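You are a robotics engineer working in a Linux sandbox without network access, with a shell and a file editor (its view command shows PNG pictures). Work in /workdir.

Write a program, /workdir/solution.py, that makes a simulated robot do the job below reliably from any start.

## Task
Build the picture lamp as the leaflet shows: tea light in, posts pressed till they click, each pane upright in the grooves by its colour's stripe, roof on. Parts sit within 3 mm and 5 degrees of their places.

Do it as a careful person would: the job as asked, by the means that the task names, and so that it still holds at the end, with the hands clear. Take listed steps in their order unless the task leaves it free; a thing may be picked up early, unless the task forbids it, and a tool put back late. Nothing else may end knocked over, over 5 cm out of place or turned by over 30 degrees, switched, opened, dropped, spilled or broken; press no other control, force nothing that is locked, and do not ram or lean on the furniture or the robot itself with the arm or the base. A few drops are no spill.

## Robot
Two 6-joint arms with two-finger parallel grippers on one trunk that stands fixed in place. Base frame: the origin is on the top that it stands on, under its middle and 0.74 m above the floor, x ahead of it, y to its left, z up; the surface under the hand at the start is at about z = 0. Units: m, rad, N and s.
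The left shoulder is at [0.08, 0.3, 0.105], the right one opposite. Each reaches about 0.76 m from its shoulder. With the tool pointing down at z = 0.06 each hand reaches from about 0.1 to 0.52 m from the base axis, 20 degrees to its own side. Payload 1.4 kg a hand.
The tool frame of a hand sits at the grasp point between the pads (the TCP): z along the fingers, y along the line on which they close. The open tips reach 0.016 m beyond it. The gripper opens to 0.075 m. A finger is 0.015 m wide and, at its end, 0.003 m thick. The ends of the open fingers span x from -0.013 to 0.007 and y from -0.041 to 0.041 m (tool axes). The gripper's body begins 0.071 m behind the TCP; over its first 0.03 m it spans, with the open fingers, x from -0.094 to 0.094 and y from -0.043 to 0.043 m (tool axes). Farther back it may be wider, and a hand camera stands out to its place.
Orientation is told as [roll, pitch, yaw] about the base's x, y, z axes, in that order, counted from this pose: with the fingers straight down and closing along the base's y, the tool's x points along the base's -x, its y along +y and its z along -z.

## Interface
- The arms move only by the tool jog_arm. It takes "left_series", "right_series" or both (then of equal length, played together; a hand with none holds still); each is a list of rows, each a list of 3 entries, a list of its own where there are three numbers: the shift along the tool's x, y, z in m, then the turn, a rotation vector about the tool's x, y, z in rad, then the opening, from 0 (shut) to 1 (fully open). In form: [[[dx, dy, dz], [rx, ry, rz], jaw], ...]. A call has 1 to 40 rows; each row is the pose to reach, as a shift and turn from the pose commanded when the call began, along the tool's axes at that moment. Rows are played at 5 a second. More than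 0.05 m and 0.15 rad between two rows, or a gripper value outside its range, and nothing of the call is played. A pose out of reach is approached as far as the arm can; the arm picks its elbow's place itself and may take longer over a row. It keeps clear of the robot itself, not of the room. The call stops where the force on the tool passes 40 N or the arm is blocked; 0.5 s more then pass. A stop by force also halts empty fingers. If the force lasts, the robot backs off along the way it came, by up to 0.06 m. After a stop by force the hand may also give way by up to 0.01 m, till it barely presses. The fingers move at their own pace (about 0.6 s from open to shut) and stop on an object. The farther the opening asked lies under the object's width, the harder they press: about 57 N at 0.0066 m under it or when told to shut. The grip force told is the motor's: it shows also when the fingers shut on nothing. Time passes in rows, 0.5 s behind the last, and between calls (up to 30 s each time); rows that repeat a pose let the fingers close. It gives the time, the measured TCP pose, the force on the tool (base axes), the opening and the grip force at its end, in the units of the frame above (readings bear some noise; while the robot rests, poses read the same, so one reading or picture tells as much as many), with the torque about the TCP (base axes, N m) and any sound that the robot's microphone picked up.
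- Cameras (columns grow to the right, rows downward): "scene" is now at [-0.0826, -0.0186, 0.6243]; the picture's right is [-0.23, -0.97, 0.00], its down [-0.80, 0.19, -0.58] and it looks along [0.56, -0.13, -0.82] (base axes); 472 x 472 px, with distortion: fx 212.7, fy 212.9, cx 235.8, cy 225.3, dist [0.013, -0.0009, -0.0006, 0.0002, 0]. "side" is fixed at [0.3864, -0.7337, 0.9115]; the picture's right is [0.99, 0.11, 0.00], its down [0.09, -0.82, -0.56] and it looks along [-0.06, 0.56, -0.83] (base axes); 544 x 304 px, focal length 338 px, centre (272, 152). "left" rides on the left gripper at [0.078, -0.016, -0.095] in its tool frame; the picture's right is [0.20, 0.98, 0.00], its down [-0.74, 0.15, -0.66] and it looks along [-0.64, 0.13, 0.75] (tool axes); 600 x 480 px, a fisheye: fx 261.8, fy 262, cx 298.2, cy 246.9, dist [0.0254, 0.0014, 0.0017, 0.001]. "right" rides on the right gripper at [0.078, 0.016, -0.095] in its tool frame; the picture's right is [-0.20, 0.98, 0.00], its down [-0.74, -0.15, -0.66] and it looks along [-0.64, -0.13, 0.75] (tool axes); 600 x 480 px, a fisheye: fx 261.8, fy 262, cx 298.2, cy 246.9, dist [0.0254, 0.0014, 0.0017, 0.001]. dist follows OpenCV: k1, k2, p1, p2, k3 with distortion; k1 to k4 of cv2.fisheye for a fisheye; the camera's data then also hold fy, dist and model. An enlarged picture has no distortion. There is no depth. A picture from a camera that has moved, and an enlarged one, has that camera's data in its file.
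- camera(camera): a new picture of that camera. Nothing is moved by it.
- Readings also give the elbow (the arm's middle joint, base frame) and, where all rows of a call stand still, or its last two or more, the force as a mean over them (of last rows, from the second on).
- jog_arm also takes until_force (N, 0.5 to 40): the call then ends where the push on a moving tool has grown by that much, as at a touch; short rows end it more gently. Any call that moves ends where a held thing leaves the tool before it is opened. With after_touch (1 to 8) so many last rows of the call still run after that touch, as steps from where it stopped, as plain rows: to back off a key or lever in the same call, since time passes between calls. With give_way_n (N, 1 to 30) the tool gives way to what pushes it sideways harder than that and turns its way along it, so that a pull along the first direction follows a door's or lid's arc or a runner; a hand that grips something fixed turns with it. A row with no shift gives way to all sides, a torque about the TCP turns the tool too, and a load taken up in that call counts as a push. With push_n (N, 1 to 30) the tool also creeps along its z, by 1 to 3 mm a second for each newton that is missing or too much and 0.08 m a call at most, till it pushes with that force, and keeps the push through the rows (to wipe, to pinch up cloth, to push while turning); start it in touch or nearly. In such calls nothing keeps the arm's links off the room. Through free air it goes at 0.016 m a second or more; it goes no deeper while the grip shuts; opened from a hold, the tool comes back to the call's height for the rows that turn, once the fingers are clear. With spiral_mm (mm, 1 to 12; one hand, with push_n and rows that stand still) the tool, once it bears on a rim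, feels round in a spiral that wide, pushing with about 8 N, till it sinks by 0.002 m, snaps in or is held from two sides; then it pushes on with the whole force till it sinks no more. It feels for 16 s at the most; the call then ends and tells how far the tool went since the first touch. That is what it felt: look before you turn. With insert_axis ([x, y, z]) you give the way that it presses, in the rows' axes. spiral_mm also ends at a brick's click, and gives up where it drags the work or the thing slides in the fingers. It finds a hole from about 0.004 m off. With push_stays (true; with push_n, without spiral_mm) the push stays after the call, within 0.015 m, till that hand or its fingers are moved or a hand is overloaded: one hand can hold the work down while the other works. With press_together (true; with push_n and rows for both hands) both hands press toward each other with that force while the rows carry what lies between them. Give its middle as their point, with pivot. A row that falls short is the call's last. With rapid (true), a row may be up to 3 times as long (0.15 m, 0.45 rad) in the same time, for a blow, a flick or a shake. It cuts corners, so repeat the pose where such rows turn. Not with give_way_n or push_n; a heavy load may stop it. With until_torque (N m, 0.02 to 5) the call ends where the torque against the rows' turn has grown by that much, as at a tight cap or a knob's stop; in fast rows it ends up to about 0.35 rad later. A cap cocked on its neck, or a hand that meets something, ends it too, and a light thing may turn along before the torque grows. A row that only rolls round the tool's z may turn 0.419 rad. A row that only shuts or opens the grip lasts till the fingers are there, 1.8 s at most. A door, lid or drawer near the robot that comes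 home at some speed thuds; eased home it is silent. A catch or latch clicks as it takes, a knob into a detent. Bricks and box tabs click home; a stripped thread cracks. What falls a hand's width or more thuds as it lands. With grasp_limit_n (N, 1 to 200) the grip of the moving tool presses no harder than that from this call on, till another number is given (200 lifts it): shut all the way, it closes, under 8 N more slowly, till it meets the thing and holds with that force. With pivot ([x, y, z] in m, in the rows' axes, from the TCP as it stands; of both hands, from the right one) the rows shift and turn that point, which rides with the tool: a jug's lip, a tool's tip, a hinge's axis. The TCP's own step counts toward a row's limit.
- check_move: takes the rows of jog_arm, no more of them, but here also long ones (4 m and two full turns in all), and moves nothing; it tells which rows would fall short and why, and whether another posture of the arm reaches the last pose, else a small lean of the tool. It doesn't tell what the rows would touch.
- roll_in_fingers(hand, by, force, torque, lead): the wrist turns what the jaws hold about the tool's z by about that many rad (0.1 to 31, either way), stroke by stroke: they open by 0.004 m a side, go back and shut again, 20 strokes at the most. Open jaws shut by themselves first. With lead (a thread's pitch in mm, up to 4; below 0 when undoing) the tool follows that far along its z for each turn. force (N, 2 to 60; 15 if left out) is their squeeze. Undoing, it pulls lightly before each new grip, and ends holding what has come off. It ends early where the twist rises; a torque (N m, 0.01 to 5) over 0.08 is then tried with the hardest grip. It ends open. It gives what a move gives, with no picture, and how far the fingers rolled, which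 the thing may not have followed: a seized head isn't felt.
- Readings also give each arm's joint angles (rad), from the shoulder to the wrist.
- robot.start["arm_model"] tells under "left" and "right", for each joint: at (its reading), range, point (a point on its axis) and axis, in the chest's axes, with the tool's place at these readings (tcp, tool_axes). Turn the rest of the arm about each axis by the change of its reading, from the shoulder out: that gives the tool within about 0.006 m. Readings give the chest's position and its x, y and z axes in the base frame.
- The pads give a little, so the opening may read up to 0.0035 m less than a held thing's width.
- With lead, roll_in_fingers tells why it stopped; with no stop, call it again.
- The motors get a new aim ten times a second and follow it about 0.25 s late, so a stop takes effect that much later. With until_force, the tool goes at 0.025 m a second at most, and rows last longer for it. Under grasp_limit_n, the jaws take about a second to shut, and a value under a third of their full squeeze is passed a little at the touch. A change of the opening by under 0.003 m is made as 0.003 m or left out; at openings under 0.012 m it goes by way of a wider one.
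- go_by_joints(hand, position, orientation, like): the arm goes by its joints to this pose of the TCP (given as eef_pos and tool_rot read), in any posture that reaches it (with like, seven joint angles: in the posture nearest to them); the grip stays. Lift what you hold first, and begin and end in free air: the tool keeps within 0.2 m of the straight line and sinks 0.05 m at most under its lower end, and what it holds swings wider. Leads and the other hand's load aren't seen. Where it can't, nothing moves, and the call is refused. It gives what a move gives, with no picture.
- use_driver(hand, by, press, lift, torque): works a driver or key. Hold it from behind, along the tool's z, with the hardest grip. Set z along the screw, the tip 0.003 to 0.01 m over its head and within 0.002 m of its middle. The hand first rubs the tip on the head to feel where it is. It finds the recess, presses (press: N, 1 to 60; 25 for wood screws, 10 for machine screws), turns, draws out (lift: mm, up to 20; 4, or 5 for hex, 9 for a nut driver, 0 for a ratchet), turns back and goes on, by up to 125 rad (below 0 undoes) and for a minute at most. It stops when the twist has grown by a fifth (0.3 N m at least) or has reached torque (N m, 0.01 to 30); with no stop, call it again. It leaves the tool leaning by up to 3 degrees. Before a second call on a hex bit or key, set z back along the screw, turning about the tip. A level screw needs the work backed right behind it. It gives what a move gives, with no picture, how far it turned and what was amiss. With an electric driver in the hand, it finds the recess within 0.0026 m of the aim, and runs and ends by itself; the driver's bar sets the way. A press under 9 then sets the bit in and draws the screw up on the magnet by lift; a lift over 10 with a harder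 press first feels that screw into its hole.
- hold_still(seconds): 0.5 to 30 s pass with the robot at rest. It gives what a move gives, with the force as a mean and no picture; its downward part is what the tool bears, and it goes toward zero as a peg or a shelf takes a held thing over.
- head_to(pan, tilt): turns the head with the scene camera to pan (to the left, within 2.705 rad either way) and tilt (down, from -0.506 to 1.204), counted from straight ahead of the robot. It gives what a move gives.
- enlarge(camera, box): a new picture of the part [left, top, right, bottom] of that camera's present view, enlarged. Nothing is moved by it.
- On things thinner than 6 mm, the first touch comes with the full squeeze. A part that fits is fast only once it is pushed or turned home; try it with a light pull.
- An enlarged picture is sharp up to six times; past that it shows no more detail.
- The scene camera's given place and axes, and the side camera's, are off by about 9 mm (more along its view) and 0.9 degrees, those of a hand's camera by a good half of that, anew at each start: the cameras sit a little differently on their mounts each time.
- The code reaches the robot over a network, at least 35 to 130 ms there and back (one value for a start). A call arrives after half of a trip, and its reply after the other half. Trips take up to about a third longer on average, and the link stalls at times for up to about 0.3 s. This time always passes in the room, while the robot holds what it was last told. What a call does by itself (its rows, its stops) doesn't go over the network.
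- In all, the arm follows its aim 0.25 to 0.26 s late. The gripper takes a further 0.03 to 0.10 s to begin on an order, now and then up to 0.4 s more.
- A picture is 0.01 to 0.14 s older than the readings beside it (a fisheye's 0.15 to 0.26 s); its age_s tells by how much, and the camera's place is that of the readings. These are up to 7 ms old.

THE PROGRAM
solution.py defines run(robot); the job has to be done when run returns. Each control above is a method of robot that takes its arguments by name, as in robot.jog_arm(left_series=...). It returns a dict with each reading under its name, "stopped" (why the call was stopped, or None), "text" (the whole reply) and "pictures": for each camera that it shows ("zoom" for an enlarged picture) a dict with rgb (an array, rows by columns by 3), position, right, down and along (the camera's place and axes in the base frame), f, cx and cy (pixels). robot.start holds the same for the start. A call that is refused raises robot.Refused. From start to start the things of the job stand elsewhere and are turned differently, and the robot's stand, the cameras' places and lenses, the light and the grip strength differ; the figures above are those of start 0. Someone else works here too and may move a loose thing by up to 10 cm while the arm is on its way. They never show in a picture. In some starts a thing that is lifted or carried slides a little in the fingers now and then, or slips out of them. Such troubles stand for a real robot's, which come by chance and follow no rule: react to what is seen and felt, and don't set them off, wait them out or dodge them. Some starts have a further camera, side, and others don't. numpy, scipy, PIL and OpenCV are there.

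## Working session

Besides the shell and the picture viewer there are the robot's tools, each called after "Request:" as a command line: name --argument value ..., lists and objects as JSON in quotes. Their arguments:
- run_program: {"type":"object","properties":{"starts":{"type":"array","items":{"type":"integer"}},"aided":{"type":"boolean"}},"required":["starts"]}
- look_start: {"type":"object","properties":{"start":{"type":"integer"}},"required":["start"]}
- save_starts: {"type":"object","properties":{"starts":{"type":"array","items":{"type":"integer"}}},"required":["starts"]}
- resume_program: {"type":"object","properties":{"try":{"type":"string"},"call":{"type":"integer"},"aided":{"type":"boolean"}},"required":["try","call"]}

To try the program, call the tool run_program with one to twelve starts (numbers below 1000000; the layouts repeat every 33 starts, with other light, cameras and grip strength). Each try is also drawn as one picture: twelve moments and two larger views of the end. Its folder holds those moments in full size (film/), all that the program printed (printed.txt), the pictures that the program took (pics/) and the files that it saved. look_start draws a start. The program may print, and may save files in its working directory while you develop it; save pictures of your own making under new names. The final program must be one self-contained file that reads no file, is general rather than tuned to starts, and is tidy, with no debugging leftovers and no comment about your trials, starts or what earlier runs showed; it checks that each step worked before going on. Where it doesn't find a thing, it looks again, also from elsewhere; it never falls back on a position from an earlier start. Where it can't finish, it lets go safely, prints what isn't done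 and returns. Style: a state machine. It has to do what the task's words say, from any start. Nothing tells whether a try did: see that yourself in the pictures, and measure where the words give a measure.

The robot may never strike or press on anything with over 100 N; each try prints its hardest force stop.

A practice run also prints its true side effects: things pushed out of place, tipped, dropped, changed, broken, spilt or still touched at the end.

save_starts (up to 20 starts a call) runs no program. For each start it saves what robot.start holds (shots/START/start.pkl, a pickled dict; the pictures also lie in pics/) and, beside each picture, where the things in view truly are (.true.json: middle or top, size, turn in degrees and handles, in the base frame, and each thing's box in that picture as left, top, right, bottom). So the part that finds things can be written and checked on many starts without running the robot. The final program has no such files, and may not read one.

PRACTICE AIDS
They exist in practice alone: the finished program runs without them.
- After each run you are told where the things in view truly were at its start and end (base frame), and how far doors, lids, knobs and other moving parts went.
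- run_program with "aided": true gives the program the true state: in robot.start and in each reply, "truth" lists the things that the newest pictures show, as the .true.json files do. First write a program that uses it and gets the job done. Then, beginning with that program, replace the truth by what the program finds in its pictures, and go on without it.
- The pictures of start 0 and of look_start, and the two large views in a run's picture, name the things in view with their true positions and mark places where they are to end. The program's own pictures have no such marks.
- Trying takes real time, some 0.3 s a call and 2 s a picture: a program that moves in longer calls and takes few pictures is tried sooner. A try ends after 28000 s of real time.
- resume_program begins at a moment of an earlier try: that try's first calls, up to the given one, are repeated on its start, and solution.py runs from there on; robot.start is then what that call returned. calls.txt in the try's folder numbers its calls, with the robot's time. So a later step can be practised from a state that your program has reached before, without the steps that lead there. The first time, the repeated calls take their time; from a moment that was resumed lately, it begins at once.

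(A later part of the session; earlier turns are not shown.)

```bash
cd /workdir && cat src/l_job.py
```

```text
# ---------------------------------------------------------------- the job

SOCKETS = [pose(R @ np.array([SOCKET, SOCKET, DECK - PEG]) * MM) for R in QUARTERS]
GROOVES = [pose(R @ np.array([SOCKET, 0, DECK]) * MM, R @ QUARTERS[1]) for R in QUARTERS]
RETRY_PLACES = [(0, 0), (0, 0), (0, 0.8), (0, -0.8), (0.8, 0), (-0.8, 0), (0, 1.6), (0, -1.6)]
MOST_SETBACKS, MOST_TURNS = 8, 8


def holds(arm, kind):
    return -3.6 < arm.opening / MM - kind.width < 2.5 and arm.opening > 0.8 * MM


class Job:
    """The state machine. Each state does one thing, checks it, and gives the next state.

    A state whose check fails raises a Setback, which leads to the state recover.
    """

    def __init__(self, robot):
        self.bench, self.stages, self.plan, self.origin = Bench(robot), [], None, None
        self.home, self.goal_turn, self.turns = None, 0.0, 0
        self.tries, self.setbacks, self.failures = 0, [], collections.Counter()

    # -------- states: getting ready

    def prepare(self):
        """Draws the arms back, and finds where the cameras sit on the hands."""
        for arm in self.bench.arms:
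            yaw = arm.posture[0]
            for way in ([LOOKOUT + YAW * yaw], [PARK + [yaw / 2, 0, 0.15, 0.5, 0, 0], PARK]):
                if arm.finger_fit < 0.85:
                    arm.calibrate()
                arm.sweep([arm.posture, *way])
            if arm.finger_fit < 0.7:
                arm.calibrate()
        return self.survey

    def survey(self):
        bench = self.bench
        bench.survey()
        if not self.stages:
            stripes = [colour for colour in bench.lamp.shape.materials if colour in PANE_COLOURS]
            self.home, self.stages = bench.lamp.T, [
                [Step("tea light", LIGHT_KIND, TEA_LIGHT, pose(UP * DECK * MM), bench.light)],
                [Step(f"post {k + 1}", POST_KIND, POST, seat, bench.posts) for k, seat in enumerate(SOCKETS)],
                [Step(f"{PANE_COLOURS[colour]} pane", PANE_KIND, PANES[colour], seat, bench.panes)
                 for colour, seat in zip(stripes, GROOVES)],
                [Step("roof", ROOF_KIND, ROOF, pose(UP * (DECK - PEG + POST_LENGTH - ROOF_SEAT) * MM), bench.roof)]]
        return self.rethink if any(arm.load for arm in bench.arms) else self.choose

    def choose(self):
        stage = next((stage for stage in self.stages if undone(stage)), None)
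        if stage is None or self.beaten():
            return self.finish
        steps, lamp, planner = undone(stage), self.bench.lamp.T, Planner(self.bench, self.failures)
        if stage[0].kind is PANE_KIND and self.turns < MOST_TURNS:
            pairs = [undone(stage[k::2]) for k in (0, 1)]
            self.goal_turn, steps = planner.arrange(self.stages[1], pairs, heading(inv(self.home) @ lamp))
            if self.goal_turn:
                self.plan = planner.turning(self.stages[1], 0, self.goal_turn)
                return self.turn_lamp if self.plan.arm in self.bench.belief.sighted else self.take_bearings
        plan = max((planner.plan(step, lamp) for step in steps), key=self.urgency)
        if plan.cost == np.inf:
            raise Setback(f"no arm can bring the {steps[0].name} to its place")
        self.plan = plan
        return self.reach if plan.arm in self.bench.belief.sighted else self.take_bearings

    def urgency(self, plan):
        """Far seats come first, since parts in the near ones would hide them."""
        if plan.cost == np.inf:
            return -np.inf
        return norm((self.bench.lamp.T @ plan.seat)[:3, 3] - SHOULDER[plan.arm.side])

    def take_bearings(self):
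        """An arm's first look goes to the base, which shows best how far the hand is from its readings."""
        plan, bench = self.plan, self.bench
        bench.overlook(plan.arm, bench.lamp)
        bench.observe(plan.arm, bench.lamp, radius=0.04)
        return self.choose

    # -------- states: taking a part

    def close_in(self, group, goal, spot):
        """Brings the open hand to just short of a grasp, given in a group's frame; gives the last pictures."""
        arm = self.plan.arm
        arm.jaw = self.plan.step.kind.opening * MM
        self.bench.bring(arm, backed(group.T @ goal, 0.09))
        self.bench.observe(arm, group, radius=0.04)
        arm.go(arm.chain.eased(backed(group.T @ goal, 0.04)))
        return self.bench.observe(arm, group, apply(group.T, spot))

    def take_hold(self, group, goal):
        arm, kind = self.plan.arm, self.plan.step.kind
        arm.go(backed(group.T @ goal, 0.025), group.T @ goal, speed=0.012, until_force=22)
        if norm(gap(group.T @ goal, arm.tool)[:3]) > 1.2 * MM:
            arm.go(group.T @ goal, rest=1)
        arm.set_jaw(0, grasp_limit_n=kind.squeeze)
        if not holds(arm, kind):
            raise Setback(f"the fingers have missed the {self.plan.step.name}")

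    def reach(self):
        plan, source = self.plan, self.plan.source
        part = source.part(plan.name)
        pictures = self.close_in(source, part @ plan.turn @ plan.grip, apply(part, plan.step.shape.box * 1.1))
        if plan.name is not None:
            part, support = self.bench.measure_part(plan.arm, pictures, source, plan.name, [0.001, 0.001, 0.0005] + [0.03] * 3)
            if support < 0.4:
                self.bench.missing.add(source)
                raise Setback(f"the {plan.step.name} is not seen in the {source.name}")
            source.parts[plan.name] = plan.step.shape, part
        return self.grasp

    def grasp(self):
        plan = self.plan
        arm, source, kind = plan.arm, plan.source, plan.step.kind
        part = source.part(plan.name) @ plan.turn
        self.take_hold(source, part @ plan.grip)
        self.bench.observe(arm, source)
        miss = gap(np.eye(4), inv(arm.tool) @ source.T @ part @ plan.grip)
        arm.load = plan.step.shape, twist(miss * [1, 0, 1, 0, 1, 0], np.zeros(3)) @ inv(plan.grip)
        arm.clicked, arm.touched, self.tries, self.origin = False, False, 0, source.T @ part
        if plan.name is None:
            source.T = None
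        else:
            del source.parts[plan.name]
            self.bench.belief.doubt(source, 0.002, 0.02)
        if source is plan.target:
            return self.press_home if kind is POST_KIND else self.withdraw
        return self.lift

    def lift(self):
        arm, rise = self.plan.arm, UP * self.plan.step.kind.lift * MM
        arm.go(shifted(arm.tool, rise * 0.7), arm.chain.eased(shifted(arm.tool, rise)), speed=0.015)
        self.check_grip()
        return self.carry

    # -------- states: setting a part

    def check_grip(self):
        if not holds(self.plan.arm, self.plan.step.kind):
            raise Setback(f"the {self.plan.step.name} has slipped out of the fingers")

    def tool_for(self, height, place=(0, 0), tilt=0.0):
        """The tool's pose that holds the part so over its seat."""
        return self.plan.target.T @ self.plan.poised(height, place, tilt) @ inv(self.plan.arm.load[1])

    def offset(self):
        """Where the part's leading corner is from where it belongs, in mm along the seat's axes."""
        plan = self.plan
        return (apply(inv(plan.target.T @ plan.seat) @ plan.arm.held[1], plan.corner) - plan.corner) / MM

    def inset(self):
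        """Where the part is lowered; a little elsewhere after each miss."""
        return np.add(self.plan.step.kind.inset, RETRY_PLACES[self.tries])

    def watch(self, radius=0.0):
        """Looks at the seat and, unless it is hidden deep in there, at the held part; gives the offset."""
        plan, bench = self.plan, self.bench
        self.check_grip()
        spot = apply(plan.arm.held[1], plan.corner + corners([-0.022, -0.022, -0.01], [0.022, 0.022, 0.03]))
        pictures = bench.observe(plan.arm, plan.target, spot, radius=radius)
        seen = self.offset()[2] > plan.entry - 45 and bench.measure_load(plan.arm, pictures)
        if not seen and self.offset()[2] > plan.entry + 5:
            raise Setback(f"the {plan.step.name} is not seen in the fingers")
        return self.offset()

    def sink(self, height, place, tilt, extra):
        """Lowers the part to a height or till it rests; gives the extra way that the joints' friction called for."""
        for _ in range(4):
            self.plan.arm.press([self.tool_for(height - extra, place, tilt)] * 2)
            above = self.offset()[2] - height
            if above < 0.7 or self.plan.arm.force[2] > 6:
                break
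            extra += min(above, 1.2)
        return extra

    def draw_out(self, rise):
        """Lifts the part by stages; tells whether it comes free."""
        stages = np.diff([0, *np.arange(0.008, rise - 0.004, 0.025), rise])
        return not self.plan.arm.clicked and all(map(self.plan.arm.pull, stages))

    def carry(self):
        plan, bench = self.plan, self.bench
        over = plan.entry + 40, plan.step.kind.inset, plan.step.kind.tilt
        bench.bring(plan.arm, bench.vantage(plan.arm, plan.target, self.tool_for(*over)))
        if norm(self.watch(radius=0.04)[:2]) > 15:
            bench.bring(plan.arm, self.tool_for(*over))
        return self.line_up

    def line_up(self):
        plan, kind = self.plan, self.plan.step.kind
        for height in [9] * int(self.offset()[2] > plan.entry + 15) + [2.5] + [2] * 5:
            plan.arm.go(self.tool_for(plan.entry + height, self.inset(), kind.tilt), speed=0.015)
            if abs(plan.place(self.watch()) - self.inset()).max() < kind.aim and height < 3:
                break
        return self.enter

    def enter(self):
        plan, kind = self.plan, self.plan.step.kind
        low, deep = plan.entry - kind.dip, plan.entry - kind.bite
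        extra = self.sink(low, self.inset(), kind.tilt, 0.3)
        miss = np.clip(plan.place(self.watch()) - self.inset(), -3, 3)
        if self.offset()[2] > plan.entry - 0.4:
            return self.withdraw
        wiggle = np.array(kind.wiggle) - np.append(0.6 * miss, 0)
        plan.arm.press([self.tool_for(low - extra - more, place, kind.tilt) for *place, more in wiggle])
        place, height = wiggle[-1, :2], low - wiggle[-1, 2]
        extra = self.sink(height, place, kind.tilt, extra)
        self.watch()
        plan.arm.press([self.tool_for(deep - extra + (height - deep) * share, place * share ** 0.5, kind.tilt * share)
                        for share in (0.85, 0.7, 0.5, 0.3, 0.1, 0)])
        self.sink(deep, (0, 0), 0, extra)
        return self.lower if self.watch()[2] < deep + 0.4 * kind.bite else self.withdraw

    def withdraw(self):
        """Lifts a part that has not gone in. A post that has stood on the rim has shown how far off it truly is."""
        plan, arm = self.plan, self.plan.arm
        above = self.offset()[2] - plan.entry
        if plan.step.kind is POST_KIND and abs(above) < 6:
            ray = unit(arm.held[1][:3, 3] - arm.camera[:3, 3])
            arm.shift_load(ray * -0.7 * above * MM / ray[2])
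        if not self.draw_out(max(9 - above, 6) * MM):
            return self.release
        self.tries += 1
        if self.tries >= len(RETRY_PLACES):
            raise Setback(f"the {plan.step.name} does not go in")
        self.watch()
        return self.line_up

    def lower(self):
        plan = self.plan
        height, stride = plan.entry - plan.step.kind.bite, 8
        while height > 0:
            start, height, stride = height, max(height - stride, 0), min(2 * stride, 32)
            plan.arm.press([self.tool_for(at) for at in np.linspace(start, height, 7)[1:]] + [self.tool_for(height)])
            if self.watch()[2] > height + 5:
                return self.withdraw
        return self.press_home if plan.step.kind is POST_KIND and plan.target is self.bench.lamp else self.set_down

    def press_home(self):
        """Presses a post till it clicks. Without a click, it counts as home only if it holds against a pull."""
        plan, arm = self.plan, self.plan.arm
        for force in range(0, 40, 4):
            if arm.clicked or arm.push((plan.target.T @ plan.seat)[:3, 3], force, 4)["stopped"]:
                break
        arm.follow([arm.aim, self.tool_for(0)], 0.015, touching=True)
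        if not arm.clicked and self.watch()[2] < 3:
            arm.clicked = not arm.pull(0.007)
        return self.release if arm.clicked else self.withdraw

    def set_down(self):
        self.sink(0, (0, 0), 0, 1)
        return self.release

    def let_go(self):
        arm = self.plan.arm
        arm.load = None
        arm.set_jaw(self.plan.step.kind.opening * MM, grasp_limit_n=200)
        arm.go(*(arm.chain.eased(backed(arm.tool, distance)) for distance in (0.03, 0.06)), speed=0.02)
        self.bench.belief.doubt(self.plan.target, 0.002, 0.02)

    def release(self):
        plan, in_lamp = self.plan, self.plan.target is self.bench.lamp
        plan.target.parts[plan.slot] = plan.step.shape, plan.seat
        if plan.step.kind is POST_KIND and plan.arm.clicked:
            plan.step.done, self.setbacks = True, []
        self.let_go()
        return self.inspect if in_lamp and not plan.step.done else self.choose

    def inspect(self):
        """Measures the part that has been set, and takes it up again if it is out of place."""
        plan, bench, lamp = self.plan, self.bench, self.bench.lamp
        for distance in (0.06, 0.035, 0.09):
            bench.bring(plan.arm, backed(lamp.T @ plan.seat @ plan.grip, distance))
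            pictures = bench.observe(plan.arm, lamp, apply(lamp.T @ plan.seat, plan.step.shape.box * 1.1))
            T, support = bench.measure_part(plan.arm, pictures, lamp, plan.step.name, [0.003] * 3 + [0.04] * 3)
            in_place = support > 0.6 and norm(gap(plan.seat, T)[:3]) < 2.8 * MM and lean_of(T) < 0.05
            if in_place and plan.step.kind is not POST_KIND:
                plan.step.done, self.setbacks = True, []
                return self.choose
        self.note(Setback(f"the {plan.step.name} does not sit right"))
        if support > 0.6:
            lamp.parts[plan.step.name] = plan.step.shape, T
        self.plan = dataclasses.replace(plan, source=lamp, name=plan.step.name, turn=np.eye(4))
        return self.give_up if self.beaten() else self.reach

    def turn_lamp(self):
        plan, lamp = self.plan, self.bench.lamp
        arm, goal = plan.arm, plan.seat @ plan.grip
        self.turns += 1
        self.failures["turn"] += 0.25
        self.close_in(lamp, goal, apply(plan.seat, POST.box * 1.1))
        self.take_hold(lamp, goal)
        held = inv(lamp.T) @ arm.tool
        way = [turned(lamp.T, angle) @ held for angle in np.linspace(0, with_play(self.goal_turn), 12)]
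        arm.follow(way, speed=0.008, touching=True)
        for _ in range(4):
            short, aim = gap(arm.tool, way[-1]) * [1, 1, 0, 0, 0, 1], arm.aim
            if abs(short[5]) > 0.02:
                arm.press([twist(short * share, aim[:3, 3]) @ aim for share in (0.3, 0.6, 0.9, 0.9)])
        lamp.T = levelled(arm.tool @ inv(held))
        arm.press([twist(gap(arm.aim, arm.tool) * share, arm.aim[:3, 3]) @ arm.aim for share in (0.4, 0.8, 0.8)])
        self.let_go()
        self.bench.observe(arm, lamp, radius=0.012)
        return self.choose

    # -------- states: when something has gone wrong

    def note(self, setback):
        self.setbacks.append(setback)
        if self.plan:
            self.failures[self.plan.step.name, self.plan.arm] += not self.bench.missing
            self.failures[self.plan.step.name, self.plan.arm, id(self.plan.grip)] += 0.5

    def beaten(self, more=0):
        return len(self.setbacks) >= MOST_SETBACKS + more

    def after(self, setback):
        """The state that follows a setback."""
        self.note(setback)
        return self.report if self.beaten(6) else self.recover

    def recover(self):
        """Gets the hand clear of the work, with its part if it still has one."""
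        plan, bench = self.plan, self.bench
        arm = bench.out
        if plan and arm is plan.arm:
            if arm.load and holds(arm, plan.step.kind):
                if not self.draw_out(max(0.14 - apply(arm.held[1], plan.step.shape.box)[:, 2].min(), 0.005)):
                    return self.release
            else:
                if arm.load:
                    self.seek_dropped()
                self.let_go()
        if self.beaten():
            return self.give_up
        unchecked = plan and plan.step.name in bench.lamp.parts and not plan.step.done
        if unchecked:
            bench.survey()
        return self.inspect if unchecked else self.survey

    def seek_dropped(self):
        step = self.plan.step
        self.bench.missing.add(step.source)
        if step.source.slots:
            slot = min(set(range(4)) - set(step.source.parts))
            step.source.parts[slot] = step.shape, step.source.slots[slot]

    def aim_at(self, target, seats):
        """Plans to set the part in hand into the best of some seats; tells whether any can be reached."""
        plan, room = self.plan, self.bench.room(self.plan.arm)
        held = dataclasses.replace(plan, grip=inv(plan.arm.load[1]), target=target)
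        option = cheapest(seated(dataclasses.replace(held, slot=slot), seat, target.T, room) for slot, seat in seats.items())
        if option.cost < np.inf:
            self.plan = dataclasses.replace(option, grip=plan.grip)
        return option.cost < np.inf

    def rethink(self):
        """Goes on with the part in hand if that still looks possible, else puts it back."""
        plan, bench = self.plan, self.bench
        if plan.target is not bench.lamp or self.tries >= len(RETRY_PLACES) - 2:
            return self.put_back
        self.tries += 2
        return self.carry if self.aim_at(bench.lamp, {plan.step.name: plan.step.seat}) else self.put_back

    def put_back(self):
        """Sends the part back to where it was. One that cannot stand on the table is tried again rather than left there."""
        step, self.tries = self.plan.step, 0
        free = {slot: seat for slot, seat in enumerate(step.source.slots) if slot not in step.source.parts}
        if self.aim_at(step.source, free):
            return self.carry
        if free and not self.beaten() and self.aim_at(self.bench.lamp, {step.name: step.seat}):
            return self.carry
        return self.lay_down

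    def lay_down(self):
        """Stands the part on a free spot of the table, near where it was taken."""
        plan, bench = self.plan, self.bench
        arm, room = plan.arm, bench.room(plan.arm)
        spots = sorted(grid(0.24, 0.03), key=lambda shift: norm(shift[:3, 3]))
        tools = (shifted(turned(levelled(shift @ self.origin), angle), UP * 0.015) @ inv(arm.load[1])
                 for shift in spots for angle in (0, 0.5, -0.5))
        tool = next((T for T in tools if stance_cost(arm.chain, [T], room, arm.balls()) < 1.5), None)
        if tool is None:
            raise Setback(f"there is no room for the {plan.step.name}")
        bench.bring(arm, shifted(tool, UP * 0.02))
        arm.go(tool)
        arm.follow([tool, shifted(tool, UP * -0.02)], 0.004, until_force=8)
        if not plan.step.source.slots:
            plan.step.source.T = levelled(arm.held[1])
            bench.belief.doubt(plan.step.source, 0.005, 0.05)
        self.let_go()
        return self.choose

    # -------- states: the end

    def give_up(self):
        if any(arm.load for arm in self.bench.arms):
            return self.lay_down if self.beaten(2) else self.put_back
        return self.finish

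    def finish(self):
        self.bench.park()
        return self.report

    def report(self):
        left = [step.name for stage in self.stages for step in undone(stage)] if self.stages else ["the whole lamp"]
        print(f"Not done: {', '.join(left)}; {self.setbacks[0]}." if left else "The lamp is built.")


def run(robot):
    job = Job(robot)
    state = job.prepare
    while state:
        try:
            state = state()
        except (Setback, robot.Refused) as setback:
            state = job.after(setback)
```

```bash
cd /workdir && cat src/j_bench.py src/f_room.py; cat dev/cp.py
```

```text
# ---------------------------------------------------------------- the bench

PARK, LOOKOUT = np.array([0, -0.6, 1.6, 0.6, 0, 0]), np.array([0, -0.25, 1.75, 1.45, 0, 0])
YAW = np.eye(6)[0]


class Bench:
    """The arms and the things on the table, and the looks that keep track of them."""

    def __init__(self, robot):
        self.robot, self.arms, self.out = robot, [Arm(robot, side) for side in SIDES], None
        self.lamp, self.leaflet = Group("base", base_shape([PAINT] * 4)), Group("leaflet", LEAFLET)
        self.light, self.roof = Group("tea light", TEA_LIGHT), Group("roof", ROOF)
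        self.posts = Group("post holder", POST_HOLDER, [pose([x * MM, 0, SLOT_FLOOR * MM]) for x in POST_SLOTS], [POST] * 4)
        self.panes = Group("pane holder", PANE_HOLDER, [pose([0, y * MM, SLOT_FLOOR * MM]) for y in PANE_SLOTS],
                           [PANES[PAINT]] * 4)
        self.groups = [self.lamp, self.posts, self.panes, self.roof, self.light, self.leaflet]
        self.belief, self.missing = Belief(self.arms, self.groups), set(self.groups)

    def bodies(self, without=None):
        return [body for group in self.groups if group is not without and group.T is not None
                for body in group.bodies()]

    def room(self, arm, without=None, extra=()):
        """What an arm has to keep clear of while the other one is parked."""
        other = self.arms[1 - self.arms.index(arm)]
        return Room([*self.bodies(without), *extra],
                    arm_balls(other.side, other.chain.forward(PARK), hand_balls(other.side, 75)[-17:]))

    def bring(self, arm, T):
        """Takes an arm's tool to a pose, once the other arm is out of the way."""
        if self.out is not arm:
            self.park()
        self.out = arm
        arm.travel(arm.chain.joints(arm.chain.eased(T)), self.room(arm))

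    def park(self):
        if self.out is not None:
            self.out.travel(PARK, self.room(self.out))
        self.out = None

    def overlook(self, arm, group):
        """Takes an arm to where its camera has a whole group in view."""
        room = self.room(arm)
        stances = [(group.T @ grip(tilt, 190, -back, yaw), abs(tilt - 25) / 30)
                   for tilt, back in ((10, 30), (25, 50), (35, 90), (45, 150)) for yaw in range(0, 360, 20)]
        T, _ = min(stances, key=lambda stance: stance[1] + stance_cost(arm.chain, stance[:1], room, arm.balls()))
        self.bring(arm, T)

    def vantage(self, arm, group, T):
        """The tool pose nearest to a given one from which an arm's camera sees much of a group past the load."""
        room, (firm, loose) = self.room(arm), group.split()

        def seen(tool):
            camera = tool @ arm.mount
            points = Edges(firm, camera[:3, 3], moved(arm.bodies(), tool) + loose).points
            return arm.lens.contains(arm.lens.pixels(apply(inv(camera), points)), 10).sum()

        others = [shift @ T for shift in sorted(grid(0.1, 0.05), key=lambda shift: norm(shift[:3, 3]))[1:]]
        tools = [T] + [tool for tool in others if stance_cost(arm.chain, [tool], room, arm.balls()) < 1.5
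                       and room.spare(arm.side, tool, arm.balls()) > 0.02]
        counts = np.array([seen(tool) for tool in tools])
        return tools[np.argmax(counts >= 0.4 * counts.max())]

    def views(self):
        """Pictures of the table from one place after another, each with how good a match will do by then."""
        self.park()
        for pan, enough in ((0.0, SURE), (0.5, SURE), (-0.5, 0.48)):
            self.robot.head_to(pan=pan, tilt=HEAD_TILT)
            yield overview(self.robot, "scene"), enough
        if "side" in self.robot.start["pictures"]:
            yield overview(self.robot, "side"), 0.48
        for arm, yaw in itertools.product(self.arms, (-0.6, 0.0, 0.6)):
            if arm.load is None:
                self.bring(arm, arm.chain.forward(LOOKOUT + YAW * yaw))
                picture = arm.picture()
                picture.T = arm.camera
                yield picture, 0.48
        self.robot.head_to(pan=0.0, tilt=HEAD_TILT)
        yield overview(self.robot, "scene"), 0.38

    def survey(self):
        """Seeks the missing groups all over the table, and notes which of the others have been moved."""
        finds = {group: (0.0,) for group in self.groups if group in self.missing or group.T is not None}
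        for count, (picture, enough) in enumerate(self.views()):
            for group in (group for group in finds if finds[group][0] <= SURE):
                screens = [body for other, (merit, *found) in finds.items() if merit > SURE
                           for body in moved(other.contents(), found[1])]
                merit, T = find(picture, group.contents(), screens, group.T)
                if merit > finds[group][0]:
                    finds[group] = merit, picture, T, screens
            if all(finds[group][0] > enough or (group is self.leaflet and count >= 2) for group in self.missing):
                break
        placed = [group for group, (merit, *found) in finds.items()
                  if merit > enough and (group in self.missing or norm((found[1] - group.T)[:2, 3]) > 0.04)]
        for group in placed:
            group.take_stock(*finds[group][1:])
            group.T = levelled(finds[group][2])
        if placed:
            self.belief.renew(placed)
        self.missing -= {*placed, self.leaflet}
        if self.missing:
            raise Setback(f"the {' and the '.join(group.name for group in self.missing)} cannot be found")

    def locate(self, arm, group, picture, screens, radius):
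        """The motion that takes a group to where a wide picture shows it, within a radius."""
        turns = (0,) if group is self.light else np.linspace(-3.5, 3.5, 5) * radius
        levels = (0,) if arm in self.belief.sighted else np.linspace(-0.02, 0.02, 5)
        motion, _ = sweep(picture, arm.camera, group.bodies(), group.T[:3, 3], radius, 0.002, turns, screens, levels)
        return Fit([picture], arm.camera, moved(group.bodies(), motion), [0.01] * 3 + [0.04] * 3, screens,
                   COARSE).motion @ motion

    def observe(self, arm, group, *spots, radius=0.0):
        """Measures a group with an arm's camera, and seeks it farther off where it is not as expected.

        spots: sets of points to be looked at closely. Gives the pictures.
        """
        self.belief.age(arm)
        pictures = [arm.picture()] + [arm.picture(spot) for spot in spots]
        screens = moved(arm.bodies(), arm.tool) + self.bodies(group)
        best = 0.0, None, None
        for reach in dict.fromkeys((radius, 0.0, 0.012, 0.04)):
            motion = self.locate(arm, group, pictures[0], screens, reach) if reach else np.eye(4)
            firm, loose = (moved(bodies, motion) for bodies in group.split())
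            fit = Fit(pictures, arm.camera, firm, [0.004] * 3 + [0.025] * 3, screens + loose)
            seen = fit.motion @ motion @ group.T
            standing = abs(seen[2, 3]) < 0.012 and lean_of(seen) < 0.08 or arm not in self.belief.sighted
            if standing and fit.count > 25 and fit.support > best[0] + 0.03:
                best = fit.support, seen, fit
            if best[0] >= 0.75:
                break
        support, seen, fit = best
        if support < max(0.55, group.clarity - 0.12 if radius > 0.02 else 0):
            self.missing.add(group)
            group.clarity = 0.0
            raise Setback(f"the {group.name} is not where it was")
        if radius > 0.02 and group.slots:
            group.clarity = support
        self.belief.update(arm, group, seen, fit.centre, fit.information)
        return pictures

    def measure_part(self, arm, pictures, group, name, spread):
        """Measures one part within its group; gives its pose in the group's frame and the fit's support.

        The part may lean any way in its slot, so the fit starts from several leans.
        """
        shape, T = group.parts[name]
        screens = moved(arm.bodies(), arm.tool) + group.bodies(name) + self.bodies(group)
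        results = []
        for lean in ([0, 0], [0.045, 0], [-0.045, 0], [0, 0.045], [0, -0.045]):
            start = group.T @ T @ twist(np.array([0, 0, 0, *lean, 0]), UP * 10 * MM)
            fit = Fit(pictures, arm.camera, [(shape, start)], spread, screens, FINE, start[:3, :3], start[:3, 3])
            results.append((inv(group.T) @ fit.motion @ start, fit.support - 0.04 * any(lean)))
        return max(results, key=lambda result: result[1])

    def measure_load(self, arm, pictures):
        """Measures how the part sits in the fingers, with one more picture of its top; tells whether it is seen."""
        shape, T = arm.held
        top = min(apply(T, [vertex for vertex in shape.vertices if vertex[2] > shape.high[2] - MM]),
                  key=lambda point: norm(point - arm.camera[:3, 3]))
        pictures = pictures + [arm.picture(top + corners([-0.01, -0.01, -0.022], [0.01, 0.01, 0.006]))]
        screens = moved(arm.bodies(with_load=False), arm.tool) + self.bodies()
        merit, seat = fit_held(pictures, arm.camera, arm.tool, *arm.load, screens, arm.touched)
        if merit > 0.4:
            arm.load, arm.touched = (shape, seat), False
        return merit > 0.4
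# ---------------------------------------------------------------- keeping clear
# The moving arm is a set of balls, rows of x, y, z and radius. All else is a set of rounded boxes.

TRUNK = [(pose([0, 0, 0.05]), np.array([0.02, 0.02, 0.03]), 0.035),
         (pose([-0.1, 0, 0.33], ry(-0.3)), np.array([0.0, 0.0, 0.33]), 0.05),
         *((pose(SHOULDER[side] * [1, 1, 0.5]), np.array([0.01, 0.01, 0.05]), 0.045) for side in SIDES)]
ELBOW_ROOM = 0.415


@functools.cache
def hand_balls(side, opening):
    """The hand in the tool frame, with the jaws so many mm open."""
    rows = []
    for z in (15, 9, 2, -6, -16, -28, -42):
        x0, x1, inner, outer = (np.interp(z, FINGER[:, 0], column) for column in FINGER.T[1:])
        radius = (outer - inner) / 2
        for x in np.linspace(x0 + radius, x1 - radius, max(2, int((x1 - x0) / (radius + 5)))):
            rows += [(x, sign * (opening / 2 + inner + radius), z, radius) for sign in (-1, 1)]
    rows += [(x, y, -76, 18) for x in (-76, -54, -32, -10) for y in (-32, 0, 32)]
    rows += [(-44, 0, z, 36) for z in (-100, -130)]
    aside = -18 if side == "left" else 18
    return np.array(rows + [(88, aside, -107, 21), (55, aside / 2, -115, 12), (25, 0, -120, 14)]) * MM


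def load_balls(shape, T):
    """Points along the edges of a part's boxes."""
    rows = [apply(T @ middle, corners(-half, half) * shrink) for middle, half in shape.blocks
            for shrink in (1, [0, 1, 1], [1, 0, 1], [1, 1, 0])]
    points = np.unique(np.vstack(rows).round(5), axis=0)
    return np.column_stack([points, np.zeros(len(points))])


def arm_balls(side, tool, hand):
    """The hand's balls at a tool pose, then three along the upper arm, then forearm and wrist."""
    shoulder, elbow, wrist, _ = NOMINAL[side].links(NOMINAL[side].joints(tool))
    upper = shoulder + np.outer([0.55, 0.8, 1], elbow - shoulder)
    fore = elbow + np.outer([0.25, 0.5, 0.75, 1], wrist[:3, 3] - elbow)
    points = np.vstack([apply(tool, hand[:, :3]), upper, fore, apply(wrist, [[0, 0, WRIST], [-0.045, 0, WRIST]])])
    return np.column_stack([points, np.append(hand[:, 3], [0.04, 0.04, 0.055, 0.04, 0.04, 0.04, 0.045, 0.04, 0.04])])


class Room:
    """The table, the robot's trunk, some bodies and some balls."""

    def __init__(self, bodies, balls=()):
        boxes = [(T @ middle, half, 0.0) for shape, T in bodies for middle, half in shape.blocks]
        boxes += TRUNK + [(pose(ball[:3]), np.zeros(3), ball[3]) for ball in balls]
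        self.middle, self.axes = (np.array([T[:3, part] for T, _, _ in boxes]) for part in (3, slice(3)))
        self.half, self.radius = (np.array([box[k] for box in boxes]) for k in (1, 2))

    def clearance(self, balls):
        beyond = np.abs((balls[None, :, :3] - self.middle[:, None]) @ self.axes) - self.half[:, None]
        distance = norm(np.maximum(beyond, 0)) + np.minimum(beyond.max(2), 0) - self.radius[:, None]
        return (np.minimum(distance.min(0), balls[:, 2]) - balls[:, 3]).min()

    def spare(self, side, tool, hand):
        """The room to spare round an arm, also between its hand and its own upper arm.

        What stands beside the robot is hidden by its arms, so an elbow that leans back may not go far outward.
        """
        balls = arm_balls(side, tool, hand)
        middle, elbow = balls[[len(hand), len(hand) + 2], :3]
        axis = unit(elbow - middle)
        points = balls[:len(hand), :3] - (elbow - axis * UPPER_ARM)
        along = np.clip(points @ axis, 0, UPPER_ARM)
        apart = norm(points - np.outer(along, axis)) - hand[:, 3] - np.interp(along, [0.01, 0.05], [0.048, 0.038])
        leans_back = (elbow - SHOULDER[side])[:2] @ (tool[:3, 3] - SHOULDER[side])[:2] < 0
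        return min(apart.min(), self.clearance(balls), ELBOW_ROOM - abs(elbow[1]) * leans_back)


def find_way(chain, start, goal, room, hand, margin=0.035):
    """Joint angles that lead from start to goal with room to spare, or None.

    Close to either end, no more room is asked for than there is at that end.
    """
    def spare(q):
        return room.spare(chain.side, chain.forward(q), hand)

    def free(q):
        return spare(q) > min(margin, *(there + 0.04 * norm(q - end) for end, there in ends))

    def joined(a, b):
        return all(free(a + (b - a) * t) for t in np.linspace(0, 1, int(norm(b - a) / 0.04) + 2)[:0:-1])

    def climb(tree, index):
        return [] if index is None else climb(tree, tree[index][1]) + [tree[index][0]]

    ends = [(q, spare(q) - 0.002) for q in (start, goal)]
    if joined(start, goal):
        return [start, goal]
    rng, trees, way = np.random.default_rng(0), [[(start, None)], [(goal, None)]], None
    for attempt in range(1500):
        grown, other = trees[attempt % 2], trees[1 - attempt % 2]
        aim = start + (goal - start) * rng.random() + rng.normal(size=6) * (0.25 + attempt / 500)
        aim = np.clip(aim, JOINT_LOW + 0.1, JOINT_HIGH - 0.1)
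        parent = int(np.argmin([norm(q - aim) for q, _ in grown]))
        q = grown[parent][0] + unit(aim - grown[parent][0]) * min(0.4, norm(aim - grown[parent][0]))
        if joined(grown[parent][0], q):
            grown.append((q, parent))
            meet = int(np.argmin([norm(node - q) for node, _ in other]))
            if joined(q, other[meet][0]):
                way = (climb(grown, len(grown) - 1) + climb(other, meet)[::-1])[::-1 if attempt % 2 else 1]
                break
    if way is None:
        return None
    for _ in range(12):
        way = way[:1] + [q for a, b in itertools.pairwise(way) for q in ([(a + b) / 2, b] if norm(b - a) > 0.5 else [b])]
        first, last = sorted(rng.choice(len(way), 2, replace=False))
        if joined(way[first], way[last]):
            way = way[:first + 1] + way[last:]
    return way
# exec this: gives cp(path) -> job (offline)
import os,sys,glob,pickle; os.environ['OMP_NUM_THREADS']='1'; os.environ['OPENBLAS_NUM_THREADS']='1'; sys.path.insert(0,'/workdir/dev')
exec(open('/workdir/dev/lamp.py').read())
np.set_printoptions(precision=2,suppress=True,linewidth=200)
class _Un(pickle.Unpickler):
    def persistent_load(s,n): return None if n=='robot' else eval(n)
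    def find_class(s,m,n): return globals()[n] if n in globals() and isinstance(globals()[n],type) and 'numpy' not in m else super().find_class(m,n)
def cp(p): return _Un(open(sorted(glob.glob('/workdir/runs/'+p+'*'))[0],'rb')).load()[0]
def raw(run,n):
    data,white=pickle.load(open(f'/workdir/runs/{run}/raw/{n:03d}.pkl','rb')); data=dict(data,rgb=cv2.imdecode(data['rgb'],1)[:,:,::-1].copy()); return Picture(data,white)
def fitrec(run,n): return pickle.load(open(f'/workdir/runs/{run}/fits/{n:03d}.pkl','rb'))
def six(g): return '[%5.1f %5.1f %5.1f | %4.1f %4.1f %4.1f]'%(*(g[:3]*1000),*np.degrees(g[3:]))
from mont import mont
def draw(pic,cam,bodies,screens=(),text=''):
    im=(np.clip(pic.rgb/1.3,0,1)**0.6*255).astype('u1')[:,:,::-1].copy()
    if bodies:
        e=Edges(bodies,cam[:3,3],screens)
        for q,o in zip(np.clip(pic.pixels(apply(inv(cam),e.points)),-1e4,1e4),e.outline): cv2.circle(im,(int(q[0]*16),int(q[1]*16)),9 if pic.model is None else 3,(255,0,255) if o else (255,255,0),-1,cv2.LINE_AA,4)
    cv2.putText(im,text,(4,14),0,0.5,(0,0,255),1); return im
def save(ims,c=3): cv2.imwrite('/workdir/out/a.png',mont(ims,c))
```

```bash
cd /workdir && grep -E "^ *[0-9]* *(==|!!)" runs/035_start206/trace.txt | grep -vE "reach|grasp|lift|carry|line_up|enter|lower|press_home|release|set_down" | tail -40; ls runs/035_start206/cp | tr '\n' ' '; echo; ls runs/035_start227/cp | tr '\n' ' '
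```

```text
0000_prepare.pkl 0006_survey.pkl 0027_choose.pkl 0027_take_bearings.pkl 0029_choose.pkl 0029_reach.pkl 0034_grasp.pkl 0038_carry.pkl 0042_line_up.pkl 0050_enter.pkl 0065_lower.pkl 0069_set_down.pkl 0071_release.pkl 0073_inspect.pkl 0076_choose.pkl 0076_reach.pkl 0081_grasp.pkl 0086_carry.pkl 0090_line_up.pkl 0106_enter.pkl 0120_lower.pkl 0124_press_home.pkl 0129_release.pkl 0131_choose.pkl 0131_reach.pkl 0136_grasp.pkl 0141_carry.pkl 0145_line_up.pkl 0153_enter.pkl 0168_lower.pkl 0172_press_home.pkl 0177_release.pkl 0179_choose.pkl 0179_reach.pkl 0184_grasp.pkl 0189_carry.pkl 0193_line_up.pkl 0205_enter.pkl 0220_lower.pkl 0224_press_home.pkl 0227_release.pkl 0229_choose.pkl 0229_reach.pkl 0234_grasp.pkl 0239_carry.pkl 0243_line_up.pkl 0251_enter.pkl 0265_lower.pkl 0269_press_home.pkl 0273_release.pkl 0275_choose.pkl 0275_reach.pkl 0280_grasp.pkl 0284_carry.pkl 0288_line_up.pkl 0304_enter.pkl 0319_lower.pkl 0333_set_down.pkl 0335_release.pkl 0337_inspect.pkl 0340_choose.pkl 0340_reach.pkl 0345_grasp.pkl 0350_carry.pkl 0354_line_up.pkl 0362_enter.pkl 0377_lower.pkl 0391_set_down.pkl 0393_release.pkl 0395_inspect.pkl 0398_choose.pkl 0398_recover.pkl 0400_survey.pkl 0408_choose.pkl 0408_recover.pkl 0408_survey.pkl 0415_choose.pkl 0415_recover.pkl 0415_survey.pkl 0422_choose.pkl 0422_recover.pkl 0422_survey.pkl 0429_choose.pkl 0429_recover.pkl 0429_survey.pkl 0436_choose.pkl 0436_recover.pkl 0436_survey.pkl 0443_choose.pkl 0443_recover.pkl 0443_survey.pkl 0450_choose.pkl 0450_finish.pkl 0450_give_up.pkl 0450_recover.pkl 
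0000_prepare.pkl 0006_survey.pkl 0013_choose.pkl 0013_take_bearings.pkl 0015_choose.pkl 0015_reach.pkl 0020_grasp.pkl 0024_carry.pkl 0028_line_up.pkl 0040_enter.pkl 0054_lower.pkl 0058_set_down.pkl 0059_release.pkl 0061_inspect.pkl 0064_choose.pkl 0064_reach.pkl 0069_grasp.pkl 0074_carry.pkl 0078_line_up.pkl 0106_enter.pkl 0121_lower.pkl 0125_press_home.pkl 0128_release.pkl 0130_choose.pkl 0130_reach.pkl 0135_grasp.pkl 0140_carry.pkl 0144_line_up.pkl 0164_enter.pkl 0180_lower.pkl 0184_press_home.pkl 0188_release.pkl 0190_choose.pkl 0190_reach.pkl 0195_grasp.pkl 0199_carry.pkl 0203_line_up.pkl 0215_enter.pkl 0229_lower.pkl 0233_press_home.pkl 0238_release.pkl 0240_choose.pkl 0240_reach.pkl 0245_grasp.pkl 0249_carry.pkl 0253_line_up.pkl 0265_enter.pkl 0279_lower.pkl 0283_press_home.pkl 0287_release.pkl 0289_choose.pkl 0289_reach.pkl 0294_grasp.pkl 0298_carry.pkl 0302_line_up.pkl 0310_enter.pkl 0324_lower.pkl 0338_set_down.pkl 0339_release.pkl 0341_inspect.pkl 0344_choose.pkl 0344_reach.pkl 0349_grasp.pkl 0354_carry.pkl 0358_line_up.pkl 0370_enter.pkl 0385_lower.pkl 0399_set_down.pkl 0400_release.pkl 0402_inspect.pkl 0405_choose.pkl 0405_take_bearings.pkl 0408_choose.pkl 0408_reach.pkl 0413_grasp.pkl 0417_carry.pkl 0417_recover.pkl 0422_recover.pkl 0422_survey.pkl 0427_recover.pkl 0427_survey.pkl 0432_recover.pkl 0432_survey.pkl 0437_recover.pkl 0437_survey.pkl 0442_recover.pkl 0442_survey.pkl 0447_recover.pkl 0447_survey.pkl 0452_recover.pkl 0452_survey.pkl 0457_carry.pkl 0457_give_up.pkl 0457_put_back.pkl 0461_line_up.pkl 0469_enter.pkl 0483_lower.pkl 0487_set_down.pkl 0488_release.pkl 0490_choose.pkl 0490_finish.pkl 
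```

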